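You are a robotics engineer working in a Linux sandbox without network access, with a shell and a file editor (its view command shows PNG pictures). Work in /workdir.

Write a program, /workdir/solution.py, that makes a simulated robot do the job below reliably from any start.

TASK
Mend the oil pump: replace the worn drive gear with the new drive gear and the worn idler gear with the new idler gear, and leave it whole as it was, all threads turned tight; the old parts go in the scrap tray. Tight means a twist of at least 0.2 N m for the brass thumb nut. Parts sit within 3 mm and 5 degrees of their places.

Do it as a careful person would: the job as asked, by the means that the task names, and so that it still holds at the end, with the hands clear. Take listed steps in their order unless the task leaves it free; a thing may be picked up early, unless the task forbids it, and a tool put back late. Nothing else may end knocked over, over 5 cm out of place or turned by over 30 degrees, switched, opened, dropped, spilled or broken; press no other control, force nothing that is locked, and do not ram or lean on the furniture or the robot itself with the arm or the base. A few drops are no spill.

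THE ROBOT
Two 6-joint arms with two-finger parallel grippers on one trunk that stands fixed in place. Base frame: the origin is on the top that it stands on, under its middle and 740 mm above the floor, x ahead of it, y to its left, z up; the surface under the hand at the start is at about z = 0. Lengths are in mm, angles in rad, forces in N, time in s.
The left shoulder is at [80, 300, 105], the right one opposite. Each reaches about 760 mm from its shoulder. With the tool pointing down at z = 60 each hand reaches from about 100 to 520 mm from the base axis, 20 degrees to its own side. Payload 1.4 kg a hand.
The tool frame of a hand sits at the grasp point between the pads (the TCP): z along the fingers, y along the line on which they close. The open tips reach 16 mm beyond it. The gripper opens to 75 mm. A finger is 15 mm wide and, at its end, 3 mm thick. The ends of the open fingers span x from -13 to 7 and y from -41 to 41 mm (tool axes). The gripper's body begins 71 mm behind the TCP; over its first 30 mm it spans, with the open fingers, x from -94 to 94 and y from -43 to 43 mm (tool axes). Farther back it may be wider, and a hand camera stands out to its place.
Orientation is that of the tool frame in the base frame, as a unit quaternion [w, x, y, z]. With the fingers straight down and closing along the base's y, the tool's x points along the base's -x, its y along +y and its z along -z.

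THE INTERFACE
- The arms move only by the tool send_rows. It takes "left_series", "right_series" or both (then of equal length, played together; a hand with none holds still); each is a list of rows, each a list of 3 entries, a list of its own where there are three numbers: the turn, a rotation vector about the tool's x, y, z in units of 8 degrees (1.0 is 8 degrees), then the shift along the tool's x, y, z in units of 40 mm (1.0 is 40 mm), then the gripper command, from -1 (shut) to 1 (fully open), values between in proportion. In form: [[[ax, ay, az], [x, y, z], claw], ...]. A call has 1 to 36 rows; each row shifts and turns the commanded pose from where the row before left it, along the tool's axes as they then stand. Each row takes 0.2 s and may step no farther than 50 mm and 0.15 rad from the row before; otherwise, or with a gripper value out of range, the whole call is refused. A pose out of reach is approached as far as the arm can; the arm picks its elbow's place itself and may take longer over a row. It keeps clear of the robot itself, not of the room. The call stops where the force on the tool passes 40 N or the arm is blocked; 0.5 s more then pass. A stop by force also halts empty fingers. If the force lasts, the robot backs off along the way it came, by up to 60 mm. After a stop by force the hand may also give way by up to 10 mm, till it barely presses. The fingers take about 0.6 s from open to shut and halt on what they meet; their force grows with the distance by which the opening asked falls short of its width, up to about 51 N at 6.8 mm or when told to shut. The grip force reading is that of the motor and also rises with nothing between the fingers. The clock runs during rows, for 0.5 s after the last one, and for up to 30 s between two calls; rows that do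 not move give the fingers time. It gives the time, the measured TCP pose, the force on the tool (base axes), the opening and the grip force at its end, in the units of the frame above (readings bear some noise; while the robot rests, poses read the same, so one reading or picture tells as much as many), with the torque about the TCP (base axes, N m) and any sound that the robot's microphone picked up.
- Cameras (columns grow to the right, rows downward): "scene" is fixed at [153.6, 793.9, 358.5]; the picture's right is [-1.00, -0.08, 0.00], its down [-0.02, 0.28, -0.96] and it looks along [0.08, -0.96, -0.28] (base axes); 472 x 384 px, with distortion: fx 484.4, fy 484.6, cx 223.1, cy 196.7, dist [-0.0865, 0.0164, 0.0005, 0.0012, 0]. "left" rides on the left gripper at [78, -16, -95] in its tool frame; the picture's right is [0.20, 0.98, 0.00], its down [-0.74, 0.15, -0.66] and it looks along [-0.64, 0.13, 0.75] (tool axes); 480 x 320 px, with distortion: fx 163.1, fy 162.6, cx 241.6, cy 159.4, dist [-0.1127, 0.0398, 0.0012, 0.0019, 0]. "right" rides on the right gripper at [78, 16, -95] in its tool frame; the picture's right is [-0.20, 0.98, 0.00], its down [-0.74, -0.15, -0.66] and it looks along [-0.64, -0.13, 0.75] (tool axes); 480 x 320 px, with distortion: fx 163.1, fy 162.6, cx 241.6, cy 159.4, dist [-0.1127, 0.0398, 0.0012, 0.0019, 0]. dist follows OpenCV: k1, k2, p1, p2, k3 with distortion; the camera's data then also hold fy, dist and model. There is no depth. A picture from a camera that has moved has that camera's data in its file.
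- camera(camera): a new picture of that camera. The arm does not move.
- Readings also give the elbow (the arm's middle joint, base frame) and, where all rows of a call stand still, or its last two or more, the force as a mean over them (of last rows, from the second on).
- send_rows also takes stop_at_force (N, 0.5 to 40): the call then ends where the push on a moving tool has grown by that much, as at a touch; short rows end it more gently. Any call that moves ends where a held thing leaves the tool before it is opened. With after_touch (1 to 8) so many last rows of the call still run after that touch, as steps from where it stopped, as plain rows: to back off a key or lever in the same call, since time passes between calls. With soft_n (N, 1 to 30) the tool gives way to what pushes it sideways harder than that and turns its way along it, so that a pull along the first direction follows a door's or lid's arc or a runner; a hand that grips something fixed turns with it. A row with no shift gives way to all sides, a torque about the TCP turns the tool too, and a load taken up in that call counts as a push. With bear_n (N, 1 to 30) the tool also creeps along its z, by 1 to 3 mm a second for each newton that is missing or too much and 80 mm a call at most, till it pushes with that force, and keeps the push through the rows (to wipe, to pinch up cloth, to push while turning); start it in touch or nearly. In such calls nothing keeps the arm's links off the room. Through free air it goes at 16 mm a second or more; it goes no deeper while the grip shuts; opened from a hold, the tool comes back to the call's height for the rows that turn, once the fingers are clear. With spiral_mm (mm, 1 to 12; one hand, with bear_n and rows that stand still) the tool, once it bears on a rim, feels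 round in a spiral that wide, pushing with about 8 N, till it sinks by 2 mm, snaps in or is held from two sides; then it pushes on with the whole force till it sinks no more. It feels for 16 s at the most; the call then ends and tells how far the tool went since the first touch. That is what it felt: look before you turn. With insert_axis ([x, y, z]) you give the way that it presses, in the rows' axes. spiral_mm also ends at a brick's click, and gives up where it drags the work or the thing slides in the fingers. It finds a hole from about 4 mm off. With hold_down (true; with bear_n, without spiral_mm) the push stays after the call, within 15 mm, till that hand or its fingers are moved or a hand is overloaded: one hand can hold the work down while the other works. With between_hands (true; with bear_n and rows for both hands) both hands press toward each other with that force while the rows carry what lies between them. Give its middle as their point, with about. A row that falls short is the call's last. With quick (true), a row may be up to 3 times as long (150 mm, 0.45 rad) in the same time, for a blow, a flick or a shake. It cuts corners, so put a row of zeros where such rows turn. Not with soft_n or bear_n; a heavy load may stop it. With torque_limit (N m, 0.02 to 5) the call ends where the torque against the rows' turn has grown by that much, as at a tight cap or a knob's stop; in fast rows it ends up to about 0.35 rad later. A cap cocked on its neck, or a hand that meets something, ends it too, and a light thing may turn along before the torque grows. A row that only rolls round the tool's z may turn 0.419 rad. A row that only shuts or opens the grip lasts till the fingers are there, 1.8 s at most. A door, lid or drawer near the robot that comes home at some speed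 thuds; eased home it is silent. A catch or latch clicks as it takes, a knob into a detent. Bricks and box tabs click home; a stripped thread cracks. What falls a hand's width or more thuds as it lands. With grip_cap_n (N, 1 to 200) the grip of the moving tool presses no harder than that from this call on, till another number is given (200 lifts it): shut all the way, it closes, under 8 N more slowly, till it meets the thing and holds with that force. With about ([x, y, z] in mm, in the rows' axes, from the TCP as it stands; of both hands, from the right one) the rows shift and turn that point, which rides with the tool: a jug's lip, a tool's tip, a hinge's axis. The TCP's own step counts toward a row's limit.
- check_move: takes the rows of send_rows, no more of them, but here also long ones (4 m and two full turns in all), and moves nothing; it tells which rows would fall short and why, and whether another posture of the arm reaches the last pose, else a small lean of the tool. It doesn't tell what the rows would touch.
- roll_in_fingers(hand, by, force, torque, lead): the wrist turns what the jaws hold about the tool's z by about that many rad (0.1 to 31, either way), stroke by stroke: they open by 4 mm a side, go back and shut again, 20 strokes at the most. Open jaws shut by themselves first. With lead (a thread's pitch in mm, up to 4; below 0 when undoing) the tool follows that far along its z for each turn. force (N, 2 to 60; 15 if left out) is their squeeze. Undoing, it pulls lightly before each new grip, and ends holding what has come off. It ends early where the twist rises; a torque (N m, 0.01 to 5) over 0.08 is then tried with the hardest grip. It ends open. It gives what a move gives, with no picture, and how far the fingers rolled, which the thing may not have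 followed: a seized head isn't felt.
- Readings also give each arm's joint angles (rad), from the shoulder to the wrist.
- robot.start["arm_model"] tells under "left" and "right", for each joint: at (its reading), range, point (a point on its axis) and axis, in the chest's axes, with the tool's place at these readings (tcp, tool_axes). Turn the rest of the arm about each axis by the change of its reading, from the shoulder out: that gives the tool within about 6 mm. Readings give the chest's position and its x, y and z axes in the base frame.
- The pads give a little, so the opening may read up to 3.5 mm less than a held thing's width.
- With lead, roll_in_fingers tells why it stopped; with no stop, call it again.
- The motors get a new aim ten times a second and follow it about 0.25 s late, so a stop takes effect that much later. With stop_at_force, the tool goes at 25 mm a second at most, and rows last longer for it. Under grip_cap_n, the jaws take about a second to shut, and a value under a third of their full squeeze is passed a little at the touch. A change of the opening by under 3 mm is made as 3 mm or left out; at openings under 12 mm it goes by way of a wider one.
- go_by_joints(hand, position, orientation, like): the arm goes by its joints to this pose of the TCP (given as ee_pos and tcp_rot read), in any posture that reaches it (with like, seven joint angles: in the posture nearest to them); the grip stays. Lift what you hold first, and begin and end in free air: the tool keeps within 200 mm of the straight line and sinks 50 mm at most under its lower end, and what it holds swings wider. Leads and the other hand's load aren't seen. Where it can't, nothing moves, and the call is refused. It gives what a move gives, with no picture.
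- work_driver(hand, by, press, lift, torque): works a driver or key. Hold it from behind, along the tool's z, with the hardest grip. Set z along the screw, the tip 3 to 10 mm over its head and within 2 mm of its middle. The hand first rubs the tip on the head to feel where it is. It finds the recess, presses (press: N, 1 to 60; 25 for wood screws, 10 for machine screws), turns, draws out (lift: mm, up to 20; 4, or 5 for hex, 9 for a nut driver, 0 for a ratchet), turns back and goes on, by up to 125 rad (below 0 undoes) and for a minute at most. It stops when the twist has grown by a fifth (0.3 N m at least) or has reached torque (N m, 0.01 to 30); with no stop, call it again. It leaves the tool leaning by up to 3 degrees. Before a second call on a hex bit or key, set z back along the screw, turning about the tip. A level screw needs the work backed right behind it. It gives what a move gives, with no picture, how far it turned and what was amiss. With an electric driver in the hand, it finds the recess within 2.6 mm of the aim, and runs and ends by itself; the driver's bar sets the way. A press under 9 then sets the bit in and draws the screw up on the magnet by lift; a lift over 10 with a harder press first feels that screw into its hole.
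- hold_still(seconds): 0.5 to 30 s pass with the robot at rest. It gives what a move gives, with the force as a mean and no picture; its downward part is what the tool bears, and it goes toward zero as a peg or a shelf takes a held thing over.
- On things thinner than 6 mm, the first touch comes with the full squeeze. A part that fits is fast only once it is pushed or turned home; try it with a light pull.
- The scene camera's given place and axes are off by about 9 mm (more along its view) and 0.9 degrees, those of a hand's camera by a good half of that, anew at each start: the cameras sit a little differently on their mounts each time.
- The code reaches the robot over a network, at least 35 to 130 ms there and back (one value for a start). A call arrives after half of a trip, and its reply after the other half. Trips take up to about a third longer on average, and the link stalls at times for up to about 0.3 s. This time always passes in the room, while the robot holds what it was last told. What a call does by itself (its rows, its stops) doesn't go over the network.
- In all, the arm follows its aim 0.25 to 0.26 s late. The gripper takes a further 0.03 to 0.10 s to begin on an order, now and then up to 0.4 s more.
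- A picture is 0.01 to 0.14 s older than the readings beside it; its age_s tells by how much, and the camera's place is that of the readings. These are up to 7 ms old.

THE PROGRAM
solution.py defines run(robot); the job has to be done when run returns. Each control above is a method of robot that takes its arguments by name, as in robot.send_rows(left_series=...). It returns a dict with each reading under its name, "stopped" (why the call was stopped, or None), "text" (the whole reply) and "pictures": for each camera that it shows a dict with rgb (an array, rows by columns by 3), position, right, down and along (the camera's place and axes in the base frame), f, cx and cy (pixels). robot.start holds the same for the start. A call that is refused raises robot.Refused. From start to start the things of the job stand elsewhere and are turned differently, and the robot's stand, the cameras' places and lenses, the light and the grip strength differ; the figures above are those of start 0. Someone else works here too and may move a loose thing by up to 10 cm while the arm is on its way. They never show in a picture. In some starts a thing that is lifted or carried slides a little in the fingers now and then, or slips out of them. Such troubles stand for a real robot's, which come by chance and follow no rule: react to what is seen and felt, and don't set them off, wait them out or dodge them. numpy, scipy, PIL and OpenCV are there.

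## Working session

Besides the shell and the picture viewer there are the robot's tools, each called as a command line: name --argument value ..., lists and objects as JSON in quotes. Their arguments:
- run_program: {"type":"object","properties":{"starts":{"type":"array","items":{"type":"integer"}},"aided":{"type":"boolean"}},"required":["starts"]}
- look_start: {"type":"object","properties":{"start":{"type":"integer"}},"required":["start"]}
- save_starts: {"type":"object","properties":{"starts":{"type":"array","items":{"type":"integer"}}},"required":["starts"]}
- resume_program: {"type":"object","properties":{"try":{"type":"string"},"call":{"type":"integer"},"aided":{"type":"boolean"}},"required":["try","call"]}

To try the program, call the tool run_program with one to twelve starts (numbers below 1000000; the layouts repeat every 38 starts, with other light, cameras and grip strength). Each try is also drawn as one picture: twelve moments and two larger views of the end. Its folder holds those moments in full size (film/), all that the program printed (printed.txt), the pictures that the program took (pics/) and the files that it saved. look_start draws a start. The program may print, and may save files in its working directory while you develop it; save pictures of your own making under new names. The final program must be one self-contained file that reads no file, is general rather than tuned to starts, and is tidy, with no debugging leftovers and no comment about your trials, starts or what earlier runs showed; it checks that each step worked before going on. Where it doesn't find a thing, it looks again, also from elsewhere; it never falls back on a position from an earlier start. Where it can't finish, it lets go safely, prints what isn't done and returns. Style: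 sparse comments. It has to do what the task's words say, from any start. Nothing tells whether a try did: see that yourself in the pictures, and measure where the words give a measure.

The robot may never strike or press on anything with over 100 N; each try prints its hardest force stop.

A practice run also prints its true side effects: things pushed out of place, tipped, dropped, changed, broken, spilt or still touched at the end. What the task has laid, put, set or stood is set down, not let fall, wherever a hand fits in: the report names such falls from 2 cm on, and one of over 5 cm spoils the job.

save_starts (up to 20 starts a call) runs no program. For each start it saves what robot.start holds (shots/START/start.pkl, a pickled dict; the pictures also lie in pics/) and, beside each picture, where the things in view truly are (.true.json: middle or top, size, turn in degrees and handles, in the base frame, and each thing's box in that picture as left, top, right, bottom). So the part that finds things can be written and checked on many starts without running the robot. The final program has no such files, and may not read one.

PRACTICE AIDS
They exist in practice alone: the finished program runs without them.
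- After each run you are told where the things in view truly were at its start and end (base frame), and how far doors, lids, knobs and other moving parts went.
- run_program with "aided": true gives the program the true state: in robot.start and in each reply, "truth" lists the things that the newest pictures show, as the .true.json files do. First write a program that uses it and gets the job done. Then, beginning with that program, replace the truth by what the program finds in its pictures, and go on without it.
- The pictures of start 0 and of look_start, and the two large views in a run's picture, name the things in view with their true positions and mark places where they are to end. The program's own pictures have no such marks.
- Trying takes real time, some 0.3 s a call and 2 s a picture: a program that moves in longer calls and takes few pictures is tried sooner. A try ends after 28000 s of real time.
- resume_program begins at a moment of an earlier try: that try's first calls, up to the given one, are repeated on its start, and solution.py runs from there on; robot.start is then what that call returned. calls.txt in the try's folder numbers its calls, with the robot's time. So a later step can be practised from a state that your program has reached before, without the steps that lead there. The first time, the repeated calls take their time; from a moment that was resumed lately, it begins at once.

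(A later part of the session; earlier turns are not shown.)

```bash
cd /workdir && cat src/f_search.py src/g_shop.py
```

```text
# ---------------------------------------------------------------- finding things on the bench

CELL = 4.0
BENCH = grid(np.arange(-80, 620, CELL), np.arange(-600, 601, CELL), [0])[:, :, 0]


def from_above(shots, z, measure, screens=()):
    """A measure of each shot over the bench's cells at a height; NaN where the shot doesn't show the cell."""
    layers, points = [], BENCH + np.multiply.outer(z, UP)
    for shot in shots:
        pixels = shot.project(points)
        shown = shot.shows(pixels, 5) & (shot.read(pixels, shot.free) > 0.9) & (norm(BENCH - shot.eye, axis=2) < 560)
        for screen in screens:
            shown[shown] = ~hidden(points[shown], shot.eye, *screen)
        layers.append(np.where(shown, shot.read(pixels, measure(shot).astype(np.float32)), np.nan))
    return np.array(layers)


def apart(place):
    return norm((BENCH - place)[..., :2], axis=2)


def peaks(score, count, distance):
    """The highest cells, some distance apart."""
    score, found = score.copy(), []
    for _ in range(count):
        cell = np.unravel_index(score.argmax(), score.shape)
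        found.append(cell)
        score[apart(BENCH[cell]) < distance] = score.min()
    return found


def matches(share, pattern, yaws):
    """Poses at which a pattern (a function of x and y in its own frame) fits a map of the bench, best first."""
    steps, scores = np.arange(-280, 281, CELL), []
    for yaw in yaws:
        kernel = pattern(*np.moveaxis(grid(steps, steps) @ spin(yaw)[:2, :2], 2, 0))
        scores.append(cv2.filter2D(share, -1, kernel / (kernel > 0).sum(), borderType=cv2.BORDER_CONSTANT))
    best, turn = np.max(scores, 0), np.argmax(scores, 0)
    return [upright(BENCH[cell], yaws[turn[cell]]) for cell in peaks(best, 3, 60) if best[cell] > 0.08]


def slabs(shots, z, colour, length, width):
    """Likely poses of a coloured rectangle."""

    def pattern(x, y):
        outside = np.maximum(np.abs(x) - length / 2, np.abs(y) - width / 2)
        return (outside < 0) - 0.7 * (np.abs(outside - 16) < 12)

    layers = from_above(shots, z, colour)
    return matches(np.nansum(layers, 0) / (np.isfinite(layers).sum(0) + 1), pattern, rad(np.arange(-90, 90, 6)))


def tint(shot, channel, least):
    """Where a shot is that much more yellow (1) or red (2) than its middling colour."""
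    values = shot.maps[..., channel]
    return ((values - np.median(values) - least) / 0.15 + 0.5).clip(0, 1)


def yellow(shot):
    return tint(shot, 1, 0.5) * (1 - tint(shot, 2, 0.75))


def red(shot):
    return tint(shot, 2, 0.8)


def rusty(shot):
    return tint(shot, 2, 0.17) * (1 - tint(shot, 1, 0.75)) * (1 - red(shot))


def grey(shot):
    return 1 - colour(shot)


def texture(shot):
    light = shot.maps[..., 0]
    detail = np.abs(cv2.GaussianBlur(light, (0, 0), 0.8) - cv2.GaussianBlur(light, (0, 0), 2.0))
    detail = cv2.GaussianBlur(detail, (0, 0), 3.0)
    return ((detail - np.percentile(detail, 20)) / 0.04).clip(0, 1)


def colour(shot):
    tints = cv2.GaussianBlur(shot.maps[..., 1:], (0, 0), 1.0)
    return (norm(tints - np.median(tints, (0, 1)), axis=2) / 0.4 - 0.3).clip(0, 1)


def in_all(*sources):
    """The least that any shot shows of a measure at each cell, so that what only hides the cell drops out."""
    return np.fmin.reduce(from_above(*sources))


def footprint(shapes, margin=0.0):
    """The bench's cells under shapes."""
    mask = np.zeros(BENCH.shape[:2], np.uint8)
    for shape, pose in shapes:
        for side, *ends in shape.solids:
            cells = (apply(pose, np.vstack([side.points + z * UP for z in ends])) - BENCH[0, 0])[:, 1::-1] / CELL
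            cv2.fillConvexPoly(mask, hull(cells).round().astype(np.int32), 1)
    return room_round(mask > 0) <= margin


def room_round(taken):
    return CELL * cv2.distanceTransform((~taken).astype(np.uint8), cv2.DIST_L2, 5)


def blobs(share, radius):
    steps = np.arange(-30, 31) * CELL
    kernel = norm(grid(steps, steps), axis=2) <= radius
    return cv2.filter2D(np.nan_to_num(share), -1, kernel / kernel.sum())


def find_leaflet(shots):
    """The pose of the middle of the leaflet's front foot, x pointing behind it."""

    def pattern(x, y):
        outside = np.maximum(-x, np.abs(y) - 212)
        return ((outside < 0) - 2.0 * (outside > 0) * (outside < 36)) * (x < 90)

    share = np.nan_to_num(3 * in_all(shots, 0, texture)).clip(0, 1) * (BENCH[..., 0] > 130)
    return matches(share, pattern, rad(np.arange(-45, 46, 3)))[:1]


def survey_pump(arms, shots):
    """Finds the pump in the shots and learns the arms' errors from it."""

    def attempt(pose):
        survey = Survey(arms, pose)
        survey.publish()
        size = [len(view_of(shot.refresh(), CLOSED)[1](pose)) / norm(shot.eye - pose[:3, 3]) for shot in shots]
        return survey, sum(max(survey.sight(shots[i], CLOSED) - 0.45, 0) for i in np.argsort(size)[::-1])

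    for pose in slabs(shots, 8, yellow, 99, 188):
        tries = [attempt(pose @ upright([0, 0, 0], turn)) for turn in (0, np.pi)]
        survey, score = max(tries, key=lambda pair: pair[1])
        if score > 0.4:
            survey.publish()
            for shot in shots:
                shot.refresh()
            return survey
    return None


def fit_resting(pose, view, doubt):
    """Fits a thing that rests on something level, its place known to about doubt."""
    tipped, turn = abs(pose[2, 2]) < 0.95, min(1.5 * doubt, 5)
    spread = spread_of([doubt, doubt, min(doubt, 3)], [0.5 + 1.5 * tipped, 0.5 + 1.5 * tipped, turn])
    spread[3:, 3:] += tipped * np.outer(pose[:3, 2], pose[:3, 2]) * rad(turn) ** 2
    if doubt > 3:
        pose = slide(pose, view, 2.5 * doubt)
    return fit_edges(pose, [view], spread, (3, 2.5, 2, 1.5, 1.5))


def attitudes(thing, tilts):
    """Axes that a thing may have at these tilts, some degrees apart."""
    spins = {"nut": [0.0], "cover": rad(np.arange(0, 360, 12))}.get(thing.kind, np.arange(3) * TOOTH / 3)
    for tilt in rad(tilts):
        count = max(round((16 if thing.kind == "cover" else 26) * np.sin(tilt)), 1)
        for yaw, own in itertools.product(np.arange(count) * 2 * np.pi / count, spins):
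            yield spin(yaw) @ rot([0, tilt, 0]) @ spin(own)


def heat(picture, edges, span):
    """The likeness of edges for each shift by up to span pixels, spread a little to allow for the camera's error."""
    if len(edges) < 10:
        return np.zeros((1, 1), np.float32)
    pixels, normals = edges.in_picture(picture)
    corner = pixels.round().min(0)
    columns, rows = (pixels.round() - corner).astype(int).T
    pattern = np.zeros((rows.max() + 1, columns.max() + 1, 2), np.float32)
    pattern[rows, columns] = doubled(normals) / max(len(edges), 40)
    patch = cv2.warpAffine(picture.grain, np.c_[np.eye(2), span - corner], np.add(pattern.shape[1::-1], 2 * span))
    result = cv2.matchTemplate(patch, pattern, cv2.TM_CCORR)
    for loss in (0.0, 0.01, 0.01, 0.02, 0.02, 0.02, 0.02, 0.02):
        result = np.maximum(result, cv2.dilate(result, None) - loss)
    return result


def fit_in_all(pose, views):
    """Fits one attitude to several views, each of which may show the place a little differently. A pose for each."""
    poses = [slide(pose, view, 8) for view in views]
    for turn, reaches in ((6, (3, 2.5)), (4, (2.5, 2)), (2, (2, 1.5)), (0.1, (1.5,))):
        spread = spread_of(2.5, turn)
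        fits = [fit_edges(pose, [view], spread, reaches) for pose, view in zip(poses, views)]
        weights = [inv(inv(fit.information + inv(spread))[3:, 3:]) for fit in fits]
        mean = np.linalg.solve(sum(weights), sum(w @ gap(poses[0], fit.pose)[3:] for w, fit in zip(weights, fits)))
        poses = [frame(fit.pose[:3, 3], rot(mean) @ poses[0][:3, :3]) for fit in fits]
    return poses


def joint_likeness(poses, views):
    split = norm(np.ptp([pose[:2, 3] for pose in poses], axis=0))
    return np.mean(list(map(likeness, poses, views))) - 0.01 * max(split - 14, 0)


def recognise(thing, place, shots, others, tilts):
    """The poses, one for each shot, at which this thing resting near a place explains the shots best."""
    parts, depth = placed(thing.parts, frame(-thing.middle)), 28 if place[2] > 20 else 4
    offsets = grid(np.arange(-26, 27, 2), np.arange(-26, 27, 2), np.arange(-depth, depth + 1, 4)).reshape(-1, 3)
    shifts = [shot.project(place + 15 * UP + offsets) - shot.project(place + 15 * UP) for shot in shots]
    tries = []
    for axes in attitudes(thing, tilts):
        pose = thing.resting(place, axes) @ frame(thing.middle)
        score = sum(shot.read(shift + 45, heat(shot, view_of(shot, parts)[1](pose).moved(pose), 45))
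                    for shot, shift in zip(shots, shifts))
        tries.append((score.max(), shifted(pose, offsets[score.argmax()])))
    views = [view_of(shot, parts, others) for shot in shots]
    fits = [fit_in_all(guess, views) for _, guess in sorted(tries, key=lambda pair: -pair[0])[:8]]
    return [pose @ frame(-thing.middle) for pose in max(fits, key=lambda poses: joint_likeness(poses, views))]


def shaft_signs(pose, shot, others):
    """How much a shot speaks for each gear's shaft (rows), as it is or overturned (columns), through teeth at a pose."""
    others, signs = others + placed(GEARS["drive"][:1], pose), np.zeros((2, 2))
    for (i, parts), (j, at) in itertools.product(enumerate(GEARS.values()), enumerate((pose, pose @ OVERTURN))):
        edges = view_of(shot, parts[1:], others)[1](at).moved(at)
        if len(edges):
            signs[i, j] = (agreement(shot, *edges.in_picture(shot)) - 0.25).sum() / 100
    return signs


def judge(thing, poses, shots, others):
    """How sure it is that the shots show a thing at these poses: (likeness to spare, thing, pose, signs of its shaft)."""
    signs, doubt = np.zeros((2, 2)), 0.0
    if thing.kind in GEARS:
        signs = sum(shaft_signs(pose, shot, others) for pose, shot in zip(poses, shots))
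        if signs[:, 1].max() > signs[:, 0].max() + 0.1:
            poses, signs = [pose @ OVERTURN for pose in poses], signs[:, ::-1]
        doubt = min(signs.max() - signs[list(GEARS).index(thing.kind), 0], 0.1)
    core = np.c_[disc(9)[::4], np.full(12, thing.middle[2])]
    hue = np.mean([shot.read(shot.project(apply(pose, core)), thing.hue(shot)) for pose, shot in zip(poses, shots)])
    doubt += 0.1 * (poses[0][2, 2] < 0.99) + 0.5 * max(0.7 - hue, 0)
    like = joint_likeness(poses, [view_of(shot, thing.parts, others) for shot in shots])
    return like - thing.like - 0.02 - doubt, thing, poses[-1], signs


# ---------------------------------------------------------------- the workplace, and moving about in it

VANTAGES = [(200, 300, -60), (210, 300, 0), (220, 250, 55), (230, 170, 100), (190, 110, 150), (260, 90, 25)]


class Workplace:
    """Knows where things are, and takes the hands from place to place without touching them."""

    def __init__(self, robot):
        self.robot = robot
        self.arms = [Arm(robot, side) for side in SIDES]
        self.survey, self.fixtures = None, list(POLE)
        self.plain = self.busy = None
        self.tray = Thing("scrap tray", "tray", red)
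        self.things, self.active = [self.tray], None

    def held_by(self, arm):
        return next((thing for thing in self.things if thing.anchor is arm), None)

    def shapes(self, *but):
        """Everything that is known, as (shape, pose)."""
        loose = [shape for thing in self.things if thing not in but and not thing.lost for shape in thing.shapes]
        return self.fixtures + loose + (placed(PUMP, self.survey.pose) if self.survey and "pump" not in but else [])

    def other(self, arm):
        return self.arms[1 - self.arms.index(arm)]

    def room(self, arm, q, balls, shapes):
        """The least distance from balls that ride on the tool to shapes, the bench and the arms."""
        balls = carried(arm.pose_at(q), balls)
        least, other = min((balls[:, 2] - balls[:, 3]).min(), clearance(balls, shapes)), self.other(arm)
        for links, near in ((arm.links(q, 3), balls[balls[:, 3] < 40]),
                            (other.links(self.home(other)) + [0, 0, 0, 20], balls)):
            least = min(least, (norm(near[:, None, :3] - links[:, :3], axis=2) - near[:, 3:] - links[:, 3]).min())
        return least

    def cost(self, arm, poses, opening, shapes):
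        """How awkward tool poses are for an arm; endless where it can't take them or would touch something."""
        costs, q = [], None
        for pose in poses:
            q = arm.solve(pose, q)
            miss = gap(arm.pose_at(q), pose)
            if norm(miss[:3]) > 1.5 or norm(miss[3:]) > 0.015 or arm.reach(pose[:3, 3]) < 130:
                return np.inf
            room = self.room(arm, q, hand_balls(opening), shapes)
            if room < 1:
                return np.inf
            spare = np.abs(q - arm.chain.limits).min()
            costs.append(12 / (room + 3) + 0.04 / spare + 0.1 * q[5] ** 2 + (arm.reach(pose[:3, 3]) / 400) ** 2)
        return np.mean(costs)

    @lru_cache
    def home(self, arm):
        outward = np.sign(arm.chain.foot[1]) * rad(45)
        return arm.solve(pointing(arm.chain.foot + spin(outward) @ [180, 0, 170], outward))

    def use(self, arm):
        """Sends the other arm out of this one's way."""
        if self.active is not None and self.active is not arm:
            self.cross(self.active, self.home(self.active))
        self.active = arm

    def travel(self, arm, goal):
        self.use(arm)
        self.cross(arm, arm.solve(goal))

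    def cross(self, arm, end):
        """Goes up, across and down to joint readings, high enough to clear things that may have been moved."""
        held = self.held_by(arm)
        balls, shapes = hand_balls(round(arm.width)), self.shapes(held)
        if held:
            balls = np.vstack([balls, np.c_[apply(held.local, held.cloud), np.zeros(len(held.cloud))]])

        def shunted(q, floor, reach):
            pose = arm.pose_at(q)
            out = (pose[:3, 3] - arm.chain.foot) * [1, 1, 0]
            by = UP * max(floor - carried(pose, balls)[:, 2].min(), 0) - unit(out) * max(norm(out) - reach, 0)
            return arm.solve(shifted(pose, by), q)

        def route(floor, reach):
            corners = [shunted(arm.q, floor, np.inf), shunted(arm.q, floor, reach),
                       shunted(end, floor, reach), shunted(end, floor, np.inf)]
            path = [q for a, b in zip(corners, corners[1:]) for q in arm.sweep(a, b, 15)]
            return min(self.room(arm, q, balls, shapes) for q in path), corners

        step = gap(arm.pose, arm.pose_at(end))
        floors = ([0] if norm(step[:2]) < 30 and norm(step[3:]) < 0.3 else []) + [85, 105, 125, 145]
        best = -np.inf, None
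        for reach, floor in itertools.product((np.inf, 320, 240), floors):
            best = max(best, route(floor, reach), key=lambda pair: pair[0])
            if best[0] > 15:
                break
        room, corners = best
        if room < 2:
            raise Trouble("no free way for the " + arm.side + " hand")
        path = arm.line(arm.q, corners[0], 25) + corners[:1]
        path += [q for a, b in zip(corners, corners[1:]) if np.abs(a - b).max() > 0.002 for q in arm.sweep(a, b, 40)]
        self.must(arm, arm.follow(path + corners[-1:] + arm.line(corners[-1], end, 25), learn=True))

    def must(self, arm, done):
        if not done:
            raise Trouble(f"the {arm.side} arm was stopped: {arm.reply['stopped'] or 'out of reach'}")

    def shoot(self, arm):
        """A shot that also knows where the robot hides the bench."""
        shot = arm.look()
        balls = [carried(each.pose, hand_balls(round(each.width))) for each in self.arms]
        shot.free = shot.uncovered(np.vstack(balls + [each.links(each.q) for each in self.arms]))
        return shot

    def look_round(self, aside=0.0):
        """Shots of the whole bench by both hands."""
        shots = []
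        for arm in self.arms:
            self.use(arm)
            side = np.sign(arm.chain.foot[1])
            arm.grip(OPEN)
            for x, y, heading in VANTAGES:
                goal = pointing([x, side * y, 160], -side * (rad(heading) - aside), -0.1)
                self.travel(arm, goal)
                shots.append(self.shoot(arm))
        return shots

    def look_at(self, point, count, height=110, aside=0.0):
        """Shots from several sides of what rests at a point."""
        options, shapes, height = [], self.shapes(), max(height, point[2] + 80)
        for arm, (back, z, lean), turn in itertools.product(
                self.arms, [(10, 0, 0), (30, 25, 0), (50, 0, 0.25), (110, 15, 0.2), (170, 25, 0.2)],
                np.arange(-1.6, 1.7, 0.4)):
            heading = arm.bearing(point) + turn + aside / 2
            pose = pointing(point * [1, 1, 0] + spin(heading) @ [-back, 0, height + z], heading, lean)
            cost = self.cost(arm, [pose, shifted(pose, -12 * UP)], OPEN, shapes)
            if cost < np.inf:
                eye, round_it = (pose @ arm.mount)[:3, 3], point + np.c_[disc(16)[::6], np.full(8, 22)]
                covered = np.any([hidden(round_it, eye, *shape) for shape in placed(PUMP, self.survey.pose)], 0)
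                options.append([cost + norm(eye - point) / 60 + 4 * covered.mean() + 0.3 * (arm is not self.active),
                                arm, heading, pose])
        shots = []
        while options and len(shots) < count:
            _, arm, heading, pose = options.pop(np.argmin([option[0] for option in options]))
            with suppress(Trouble):
                self.travel(arm, pose)
                arm.grip(OPEN)
                shots.append(self.shoot(arm))
            for option in options:
                option[0] += 3 * max(1 - abs(wrap(option[2] - heading)), 0) + 2 * (option[1] is not arm)
        return shots

    def known(self, shapes):
        """The bench's cells under the robot and these shapes."""
        bases = (np.abs(BENCH[..., 0] - 60) < 50) & (np.abs(np.abs(BENCH[..., 1]) - 300) < 115)
        return bases | footprint(shapes, 5)

    def deck(self):
        """The bench's cells under the pump's housing."""
        return footprint(placed(COVER, self.survey.pose), 6)

    def levels(self):
        """The height of what a thing would rest on at each cell."""
        tray = footprint([] if self.tray.lost else self.tray.shapes)
        covered = any(thing.kind == "cover" and thing.anchor is self.survey for thing in self.things)
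        return np.select([self.deck(), footprint(placed(PUMP[:1], self.survey.pose)), tray], [DECK + 14 * covered, 8, 4])

    def on_pump(self, thing):
        """Whether a thing is on the pump's housing or hard by it."""
        return (footprint(thing.shapes, 8) & self.deck()).any()

    def spots(self, thing, arms):
        """Free places on the bench for a thing that suit these arms, best first."""
        space = room_round(~self.plain | self.known(self.shapes(thing)))
        radius = 50 if thing.kind == "cover" else 18
        reach = np.array([arm.reach(BENCH) for arm in arms])
        score = (space - radius).clip(None, 55) - 0.08 * apart(self.survey.pose[:3, 3])
        score -= 0.4 * (np.abs(reach - 260) - 50).clip(0).sum(0) + 0.6 * (130 - BENCH[..., 0]).clip(0)
        score -= 1000 * (space < min(radius + 12, 40))
        return [BENCH[cell] for cell in peaks(score, 8, 30) if score[cell] > -500], space
```

```bash
cd /workdir && cat src/h_finding.py src/i_handling.py
```

```text
# ---------------------------------------------------------------- keeping track of things

SURE = 0.08


class Finding(Workplace):
    """Corrects what is known by looking, and searches for what is lost."""

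    def sight_pump(self, shot, *but):
        """Corrects an arm's readings by a shot of the pump."""
        fitted = [thing for thing in self.things if thing.anchor is self.survey and thing.kind not in GEARS
                  and thing not in but]
        parts = PUMP + [shape for thing in fitted for shape in placed(thing.parts, thing.local)]
        self.survey.sight(shot, parts, self.shapes("pump", *fitted))
        return shot

    def sight(self, arm, thing, doubt):
        """Corrects a thing's pose by a look at it."""
        shot = arm.look()
        if thing.anchor is self.survey or self.on_pump(thing):
            self.sight_pump(shot)
        if thing.anchor is self.survey:
            return
        view = view_of(shot, thing.parts, self.shapes(thing))
        pose = fit_resting(thing.pose, view, doubt).pose
        if likeness(pose, view) < thing.like:
            self.miss(thing, f"the {thing.name} is not where it was")
        thing.set(pose, thing.anchor)
        if thing.kind in GEARS:
            thing.signs += shaft_signs(pose, shot, self.shapes(thing))
            if thing.signs[:, 1].max() > thing.signs[:, 0].max() + 0.3:
                self.miss(thing, f"the {thing.name} is the other way round")

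    def sight_held(self, shot):
        """Corrects a held thing's pose in the fingers."""
        thing = self.held_by(shot.arm)
        self.must(shot.arm, True)
        view, axes = view_of(shot, thing.parts, self.shapes(thing)), np.kron(np.eye(2), shot.tool[:3, :3])
        fit = fit_edges(thing.pose, [view], axes @ spread_of([1.2, 0.5, 0.8], [0.5, 1.2, 1.5]) @ axes.T, (3, 2, 1.5, 1.5))
        best = likeness(fit.pose, view), fit.pose
        if best[0] < thing.like + 0.3:
            for tip in (0, -0.15, 0.15):
                guess = slide(nudged(thing.pose, axes @ [0, 0, 0, 0, tip, 0]), view, 8)
                pose = fit_edges(guess, [view], axes @ spread_of([2, 0.7, 3], [1, 5, 3]) @ axes.T).pose
                best = max(best, (likeness(pose, view) - 0.08, pose), key=lambda pair: pair[0])
        if best[0] > thing.like:
            thing.set(best[1], shot.arm)

    def must(self, arm, done):
        thing = self.held_by(arm)
        if thing and arm.width < thing.hold.width - 6:
            thing.lose()
            arm.load = 0.0
            raise Trouble(f"the {thing.name} slipped out")
        super().must(arm, done)

    def miss(self, thing, why):
        thing.lose()
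        raise Trouble(why)

    def find(self, *wanted):
        """Looks for lost things: round where the first was last seen, if anywhere, then all over the bench."""
        last = wanted[0].place * [1, 1, 0] if wanted[0].pose[:3, 3].any() else None
        for aside in (0.0, 0.4, -0.4):
            if last is not None and self.was_over_pump(wanted[0]):
                self.search_pump(wanted[0], last)
            if last is not None and wanted[0].lost:
                self.search(wanted, self.look_at(last, 4, 150, aside), last)
            if any(thing.lost for thing in wanted):
                self.search(wanted, self.look_round(aside), last)
            if not any(thing.lost for thing in wanted):
                return
        raise Trouble("cannot find the " + " or the ".join(thing.name for thing in wanted if thing.lost))

    def was_over_pump(self, thing):
        return norm((thing.place - self.survey.pose[:3, 3])[:2]) < 130 and thing.place[2] > 45

    def alike(self, thing):
        """The other things, not lost, that look much the same."""
        return [other for other in self.things if other.hue is thing.hue and other is not thing and not other.lost
                and (other.kind in GEARS) == (thing.kind in GEARS)]

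    def taken(self, thing):
        """The bench's cells at which there is no need to look for a thing."""
        taken = self.known([shape for shape in self.shapes(self.tray) if shape[0] is not PLATE])
        return taken & ~(self.deck() & self.was_over_pump(thing)) | footprint(
            [shape for other in self.alike(thing) for shape in other.shapes if other.anchor is not self.survey])

    def promise(self, thing, shots):
        """A map of the bench that is high where the shots show something like a thing."""
        radius, weight = {"nut": (12, 1), "cover": (40, 2)}.get(thing.kind, (14, 1))
        z, housing = self.levels() + thing.middle[2], placed(PUMP[1:], self.survey.pose)
        hue = 1 - in_all(shots, z, colour, housing) if thing.hue is grey else in_all(shots, z, thing.hue, housing)
        share = in_all(shots, z, texture, housing) * hue * ~self.taken(thing)
        return weight * (blobs(share, radius) - 0.7 * blobs(share, 2.8 * radius))

    def search(self, wanted, shots, last=None):
        """Takes a close look at each place where the shots show something like a wanted thing."""
        first = next(thing for thing in wanted if thing.lost)
        if first.kind == "tray":
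            return self.search_tray(shots)
        score = self.promise(first, shots)
        score *= (np.min([arm.reach(BENCH) for arm in self.arms], 0) < 540) & (BENCH[..., 0] > -45)
        rank, finds = score.copy(), []
        if last is not None:
            rank *= (1 - 0.6 * self.busy * ~self.deck()) / (1 + (apart(last) / 150) ** 2)
        for place in first.misses:
            rank *= np.where(apart(place) < 20, 0.4, 1)
        for cell in peaks(rank, 5, 40):
            missing = [thing for thing in wanted if thing.lost]
            if missing and score[cell] > 0.1 and not self.taken(missing[0])[cell]:
                first.misses.append(BENCH[cell])
                finds += self.identify(missing, BENCH[cell] + self.levels()[cell] * UP)
                self.accept(finds, SURE)
        self.accept(finds, 0.0)

    def identify(self, wanted, place):
        """What a close look at a place may show: (likeness to spare, thing, pose, signs of its shaft)."""
        thing, shots, others, finds = wanted[0], self.look_at(place, 3), self.shapes(), []
        if len(shots) < 2:
            return finds
        for shot in shots if norm((place - self.survey.pose[:3, 3])[:2]) < 110 else ():
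            self.sight_pump(shot)
        score = self.promise(thing, shots) * (apart(place) < 35)
        cell, = peaks(score, 1, 0)
        for tilts in ([0], thing.tilts) if score[cell] > 0.05 else ():
            poses = recognise(thing, BENCH[cell] + self.levels()[cell] * UP, shots, others, tilts)
            finds += [judge(each, poses, shots, others) for each in wanted]
            if max(row[0] for row in finds) > SURE:
                break
        return finds

    def accept(self, finds, least):
        for spare, thing, pose, signs in sorted(finds, key=lambda row: -row[0]):
            if spare > least and thing.lost and not self.mistaken(thing, pose):
                inside = not self.tray.lost and (
                    np.abs(apply(inv(self.tray.pose) @ pose, thing.middle) - 15 * UP) < (62, 52, 25)).all()
                thing.set(pose, self.tray if inside else None)
                thing.signs, thing.misses = signs, thing.misses[:-1]

    def search_tray(self, shots):
        for pose in slabs(shots, 15, red, 150, 130)[:1]:
            self.tray.set(pose)
            for shot in self.look_at(pose[:3, 3], 1, 135):
                view = view_of(shot, TRAY, self.shapes(self.tray))
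                fits = [fit_resting(pose @ upright([0, 0, 0], turn), view, 10) for turn in (0, np.pi / 2)]
                self.tray.set(max(fits, key=lambda fit: fit.support).pose)

    def search_pump(self, thing, near):
        """Looks whether a thing has come to rest in a pocket or on a stud."""
        middle = (near + self.survey.pose[:3, 3]) / 2 + DECK * UP
        views = [view_of(self.sight_pump(shot), thing.parts, self.shapes()) for shot in self.look_at(middle, 2, 150)]
        best = thing.like + 0.1, None
        for (y, z), yaw in itertools.product(thing.perches, np.arange(4 if thing.kind in GEARS else 1) * TOOTH / 4):
            pose = fit_edges(self.survey.pose @ upright([0, y, z], yaw), views, spread_of([0.7, 0.7, 4], [2, 2, 5])).pose
            if views and not self.mistaken(thing, pose):
                best = max(best, (np.mean([likeness(pose, view) for view in views]), pose), key=lambda pair: pair[0])
        if best[1] is not None:
            thing.set(best[1], self.survey)

    def mistaken(self, thing, pose):
        """Whether a known thing that looks much the same is at that pose."""
        return any(norm((other.place - apply(pose, thing.middle)) * [1, 1, 0.8]) < 24 for other in self.alike(thing))


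# ---------------------------------------------------------------- taking and putting

Grasp = namedtuple("Grasp", "arm turn lean hold")
LEANS = (0.0, 0.2, 0.4)
ANY_LEAN = (0.0, 0.3, -0.3, 0.6, -0.6, 0.7, 0.8)


def narrow(hold):
    return hold._replace(opening=hold.width + 16)


def turned_to(held, tilt):
    """The axes of a held thing once the tool leans from straight down just so far that the thing has this tilt."""
    axes = DOWN @ held[:3, :3]
    return rot(unit(np.cross(axes[:, 2], UP) + [0, 1e-6, 0]) * (tilt_of(axes) - tilt)) @ axes


def cheapest(options):
    """The pair (cost, choice) of least cost; the choice is None if all are endless."""
    return min([(np.inf, None), *options], key=lambda pair: pair[0])


class Handling(Finding):
    """Takes loose things up and sets them down."""

    def grasp_cost(self, thing, pose, grasp, rises=(3, 22)):
        tool = thing.tool(*grasp[1:], pose)
        if clearance(carried(tool, hand_balls(grasp.hold.width + 4)), placed(thing.parts, pose)) < 0:
            return np.inf
        tools = [shifted(tool, (z + max(-thing.floor(pose), 0)) * UP) for z in rises]
        failures = sum(arm is grasp.arm and norm(gap(tool, failed)[3:]) < 0.5 for arm, failed in thing.failed)
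        return self.cost(grasp.arm, tools, grasp.hold.opening, self.shapes(thing)) + abs(grasp.lean) + 4 * failures

    def grasps(self, thing, pose, arms, leans, hold):
        """The ways (cost, grasp) to take a thing at a pose, best first."""
        found = []
        for way in itertools.product(arms, thing.turns(pose), leans):
            options = [(0, Grasp(*way, hold))] * (thing.anchor is not self.survey) + [(2, Grasp(*way, narrow(hold)))]
            found.append(cheapest((self.grasp_cost(thing, pose, grasp) + extra, grasp) for extra, grasp in options))
        return sorted((pair for pair in found if pair[1]), key=lambda pair: pair[0])

    def choose(self, thing, leans, hold, after):
        """The grasp that suits best, with after(arm, the thing's pose in the tool) as the cost of what follows."""
        best, tried = (np.inf, None), set()
        for cost, grasp in self.grasps(thing, thing.pose, self.arms, leans, hold):
            sort = grasp.arm, grasp.lean, grasp.turn * (len(thing.turns(thing.pose)) == 2)
            if sort not in tried and cost < best[0] - 0.5:
                tried.add(sort)
                best = cheapest([best, (cost + after(grasp.arm, inv(thing.tool(*grasp[1:])) @ thing.pose), grasp)])
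        return best[1]

    def close_on(self, thing, grasp):
        """Brings the open fingers round a thing, looking on the way, and shuts them."""
        arm, slack = grasp.arm, 2.0 if grasp.hold.height == BY_TEETH.height else 1.0

        def tool(rise):
            return shifted(thing.tool(*grasp[1:]), rise * UP)

        thing.failed.append((arm, tool(0)))
        self.travel(arm, tool(45))
        arm.grip(grasp.hold.opening)
        self.sight(arm, thing, 8)
        if self.grasp_cost(thing, thing.pose, grasp, [5]) == np.inf:
            raise Trouble(f"the {thing.name} needs another grasp")
        arm.relax()
        self.must(arm, arm.move(tool(24), 8))
        self.sight(arm, thing, 4)
        for _ in range(3):
            arm.settle(tool(0), 1.5 if thing.anchor is self.survey else 1.2 * slack, PINCH)
            self.sight(arm, thing, 2)
            if (np.abs(apply(inv(arm.pose) @ tool(0), PINCH) - PINCH) < np.array([2.0, 3.0, 2.5]) * slack).all():
                break
        else:
            raise Trouble(f"cannot bring the fingers round the {thing.name}")
        self.must(arm, arm.grip(0.0))
        if abs(arm.width - grasp.hold.width + 0.5) > 3.5:
            self.miss(thing, f"the fingers did not close on the {thing.name}")
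        thing.hold, thing.failed = grasp.hold, []

    def lift(self, arm, thing, height):
        """Lifts the thing that the fingers have closed on."""
        thing.origin, anchor, held = thing.pose, thing.anchor, inv(arm.pose) @ thing.pose
        held[1, 3] -= apply(held, thing.hold.height * UP)[1]
        thing.set(arm.pose @ held, arm)
        arm.load, thing.misses = thing.weight, []
        done = arm.move(shifted(arm.pose, height * UP), 5)
        self.must(arm, True)
        if not done or thing.pose[2, 3] - thing.origin[2, 3] < height - 9:
            self.let_go(arm, anchor, 30)
            raise Trouble(f"the {thing.name} is stuck")
        self.sight_held(arm.look())

    def take(self, thing, grasp):
        height = max(36, DECK + 8 - thing.floor(thing.pose)) if self.on_pump(thing) else 36 + 6 * thing.tilted
        self.close_on(thing, grasp)
        self.lift(grasp.arm, thing, height)
        return grasp.arm

    def fetch(self, thing, after, leans=LEANS, any_way_up=False):
        """Takes a thing up with a grasp that suits what follows. If there is none, rights it or hands it over."""
        for _ in range(7):
            if thing.lost:
                self.find(thing)
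            if thing.tilted:
                grasp = any_way_up and self.choose(thing, ANY_LEAN[:5], thing.holds[-1], after)
            else:
                grasp = self.choose(thing, leans, thing.holds[0], after)
            if grasp:
                return self.take(thing, grasp)
            standing = upright(thing.pose[:3, 3])
            helds = [inv(thing.tool(0, lean, thing.holds[0], standing)) @ standing for lean in leans]
            self.improve(thing, [arm for arm in self.arms if any(after(arm, held) < np.inf for held in helds)], leans)
        raise Trouble(f"cannot get the {thing.name} ready")

    def improve(self, thing, takers, leans=LEANS):
        """Moves a thing to where it is better for the takers: more upright, or else turned, or nearer."""
        plans = [(LEANS, 0.0, takers)]
        if thing.tilted:
            plans = [(ANY_LEAN, stage, arms) for stage in rad(thing.stages)
                     for arms in ([takers, self.arms] if len(takers) == 1 and stage < 0.5 else [self.arms])]
        for first, stage, arms in plans:
            def then(pose):
                if stage < 0.5:
                    pose = upright(pose[:3, 3] * [1, 1, 0], yaw_of(pose))
                ways = self.grasps(thing, pose, arms, leans[:2] if stage < 0.5 else (0.7,), thing.holds[0])
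                return ways[0][0] if ways else np.inf if stage < 0.5 else 20

            def placing(arm, held):
                return self.placing(thing, arm, held, stage, [arm] + [each for each in arms if arm not in arms], then)

            grasp = self.choose(thing, first, thing.holds[-1 if stage else 0], lambda arm, held: placing(arm, held)[0])
            if grasp:
                arm = self.take(thing, grasp)
                return self.put(arm, placing(arm, thing.local)[1])
        self.miss(thing, f"cannot reach the {thing.name}")

    def placing(self, thing, arm, held, tilt, arms, then=lambda pose: 0.0):
        """The cost and the pose of the best way to set a held thing down on the bench at a tilt."""
        axes = turned_to(held, tilt)
        tool = thing.resting(np.zeros(3), axes) @ inv(held)
        if (carried(tool, hand_balls(OPEN)) @ [0, 0, 1, -1]).min() < 0:
            return np.inf, None
        (spots, space), shapes, best = self.spots(thing, arms), self.shapes(thing), (np.inf, None)
        for rank, spot in enumerate(spots):
            options = []
            for turn in np.arange(-1.8, 1.9, 0.45):
                yaw = arm.bearing(spot) + turn + np.pi / 2 - np.arctan2(*tool[1::-1, 1])
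                pose = thing.resting(spot, spin(yaw) @ axes)
                cells = ((apply(pose, thing.cloud) - BENCH[0, 0])[:, :2] / CELL).round().astype(int)
                free = space[tuple(cells.clip(0, np.array(space.shape) - 1).T)].min()
                tools = [shifted(pose @ inv(held), z * UP) for z in (1, 30)]
                if free > 6:
                    options.append((self.cost(arm, tools, thing.holds[-1].opening, shapes) + 20 / free + 0.2 * rank, pose))
            for cost, pose in sorted(options, key=lambda pair: pair[0])[:4]:
                if cost < best[0] - 1:
                    best = cheapest([best, (cost + then(pose), pose)])
            if best[0] < np.inf and rank >= 2:
                break
        return best

    def park(self, arm):
        """Sets the held thing down on the bench, upright if the grasp allows, or else back where it was."""
        thing = self.held_by(arm)
        poses = (self.placing(thing, arm, thing.local, tilt, [arm])[1] for tilt in rad(thing.stages))
        self.put(arm, next((pose for pose in poses if pose is not None), thing.origin))

    def put(self, arm, pose, anchor=None):
        """Sets the held thing down at a pose, feeling for what it is to stand on."""
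        thing = self.held_by(arm)
        if pose is None:
            raise Trouble(f"no place to set the {thing.name} down")

        def tool(rise):
            return shifted(pose @ inv(thing.local), rise * UP)

        self.plain &= apart(pose[:3, 3]) > 6
        self.travel(arm, tool(36))
        self.sight_held(arm.look())
        self.must(arm, arm.move(tool(10), 8))
        for depth in (8, 14, 20, 26):
            self.must(arm, arm.press([tool(-depth)], 3))
            if thing.pose[2, 3] - pose[2, 3] + depth > 5:
                break
        self.let_go(arm, anchor, 40)
        if anchor is None and thing.tilted:
            thing.lose()
        elif anchor is None:
            self.sight(arm, thing, 4)

    def let_go(self, arm, anchor, rise):
        thing, arm.load = self.held_by(arm), 0.0
        arm.relax()
        thing.set(thing.pose, anchor)
        arm.grip((thing.hold if anchor is None else narrow(thing.hold)).opening)
        self.must(arm, arm.move(shifted(arm.pose, rise * UP), 6))
```

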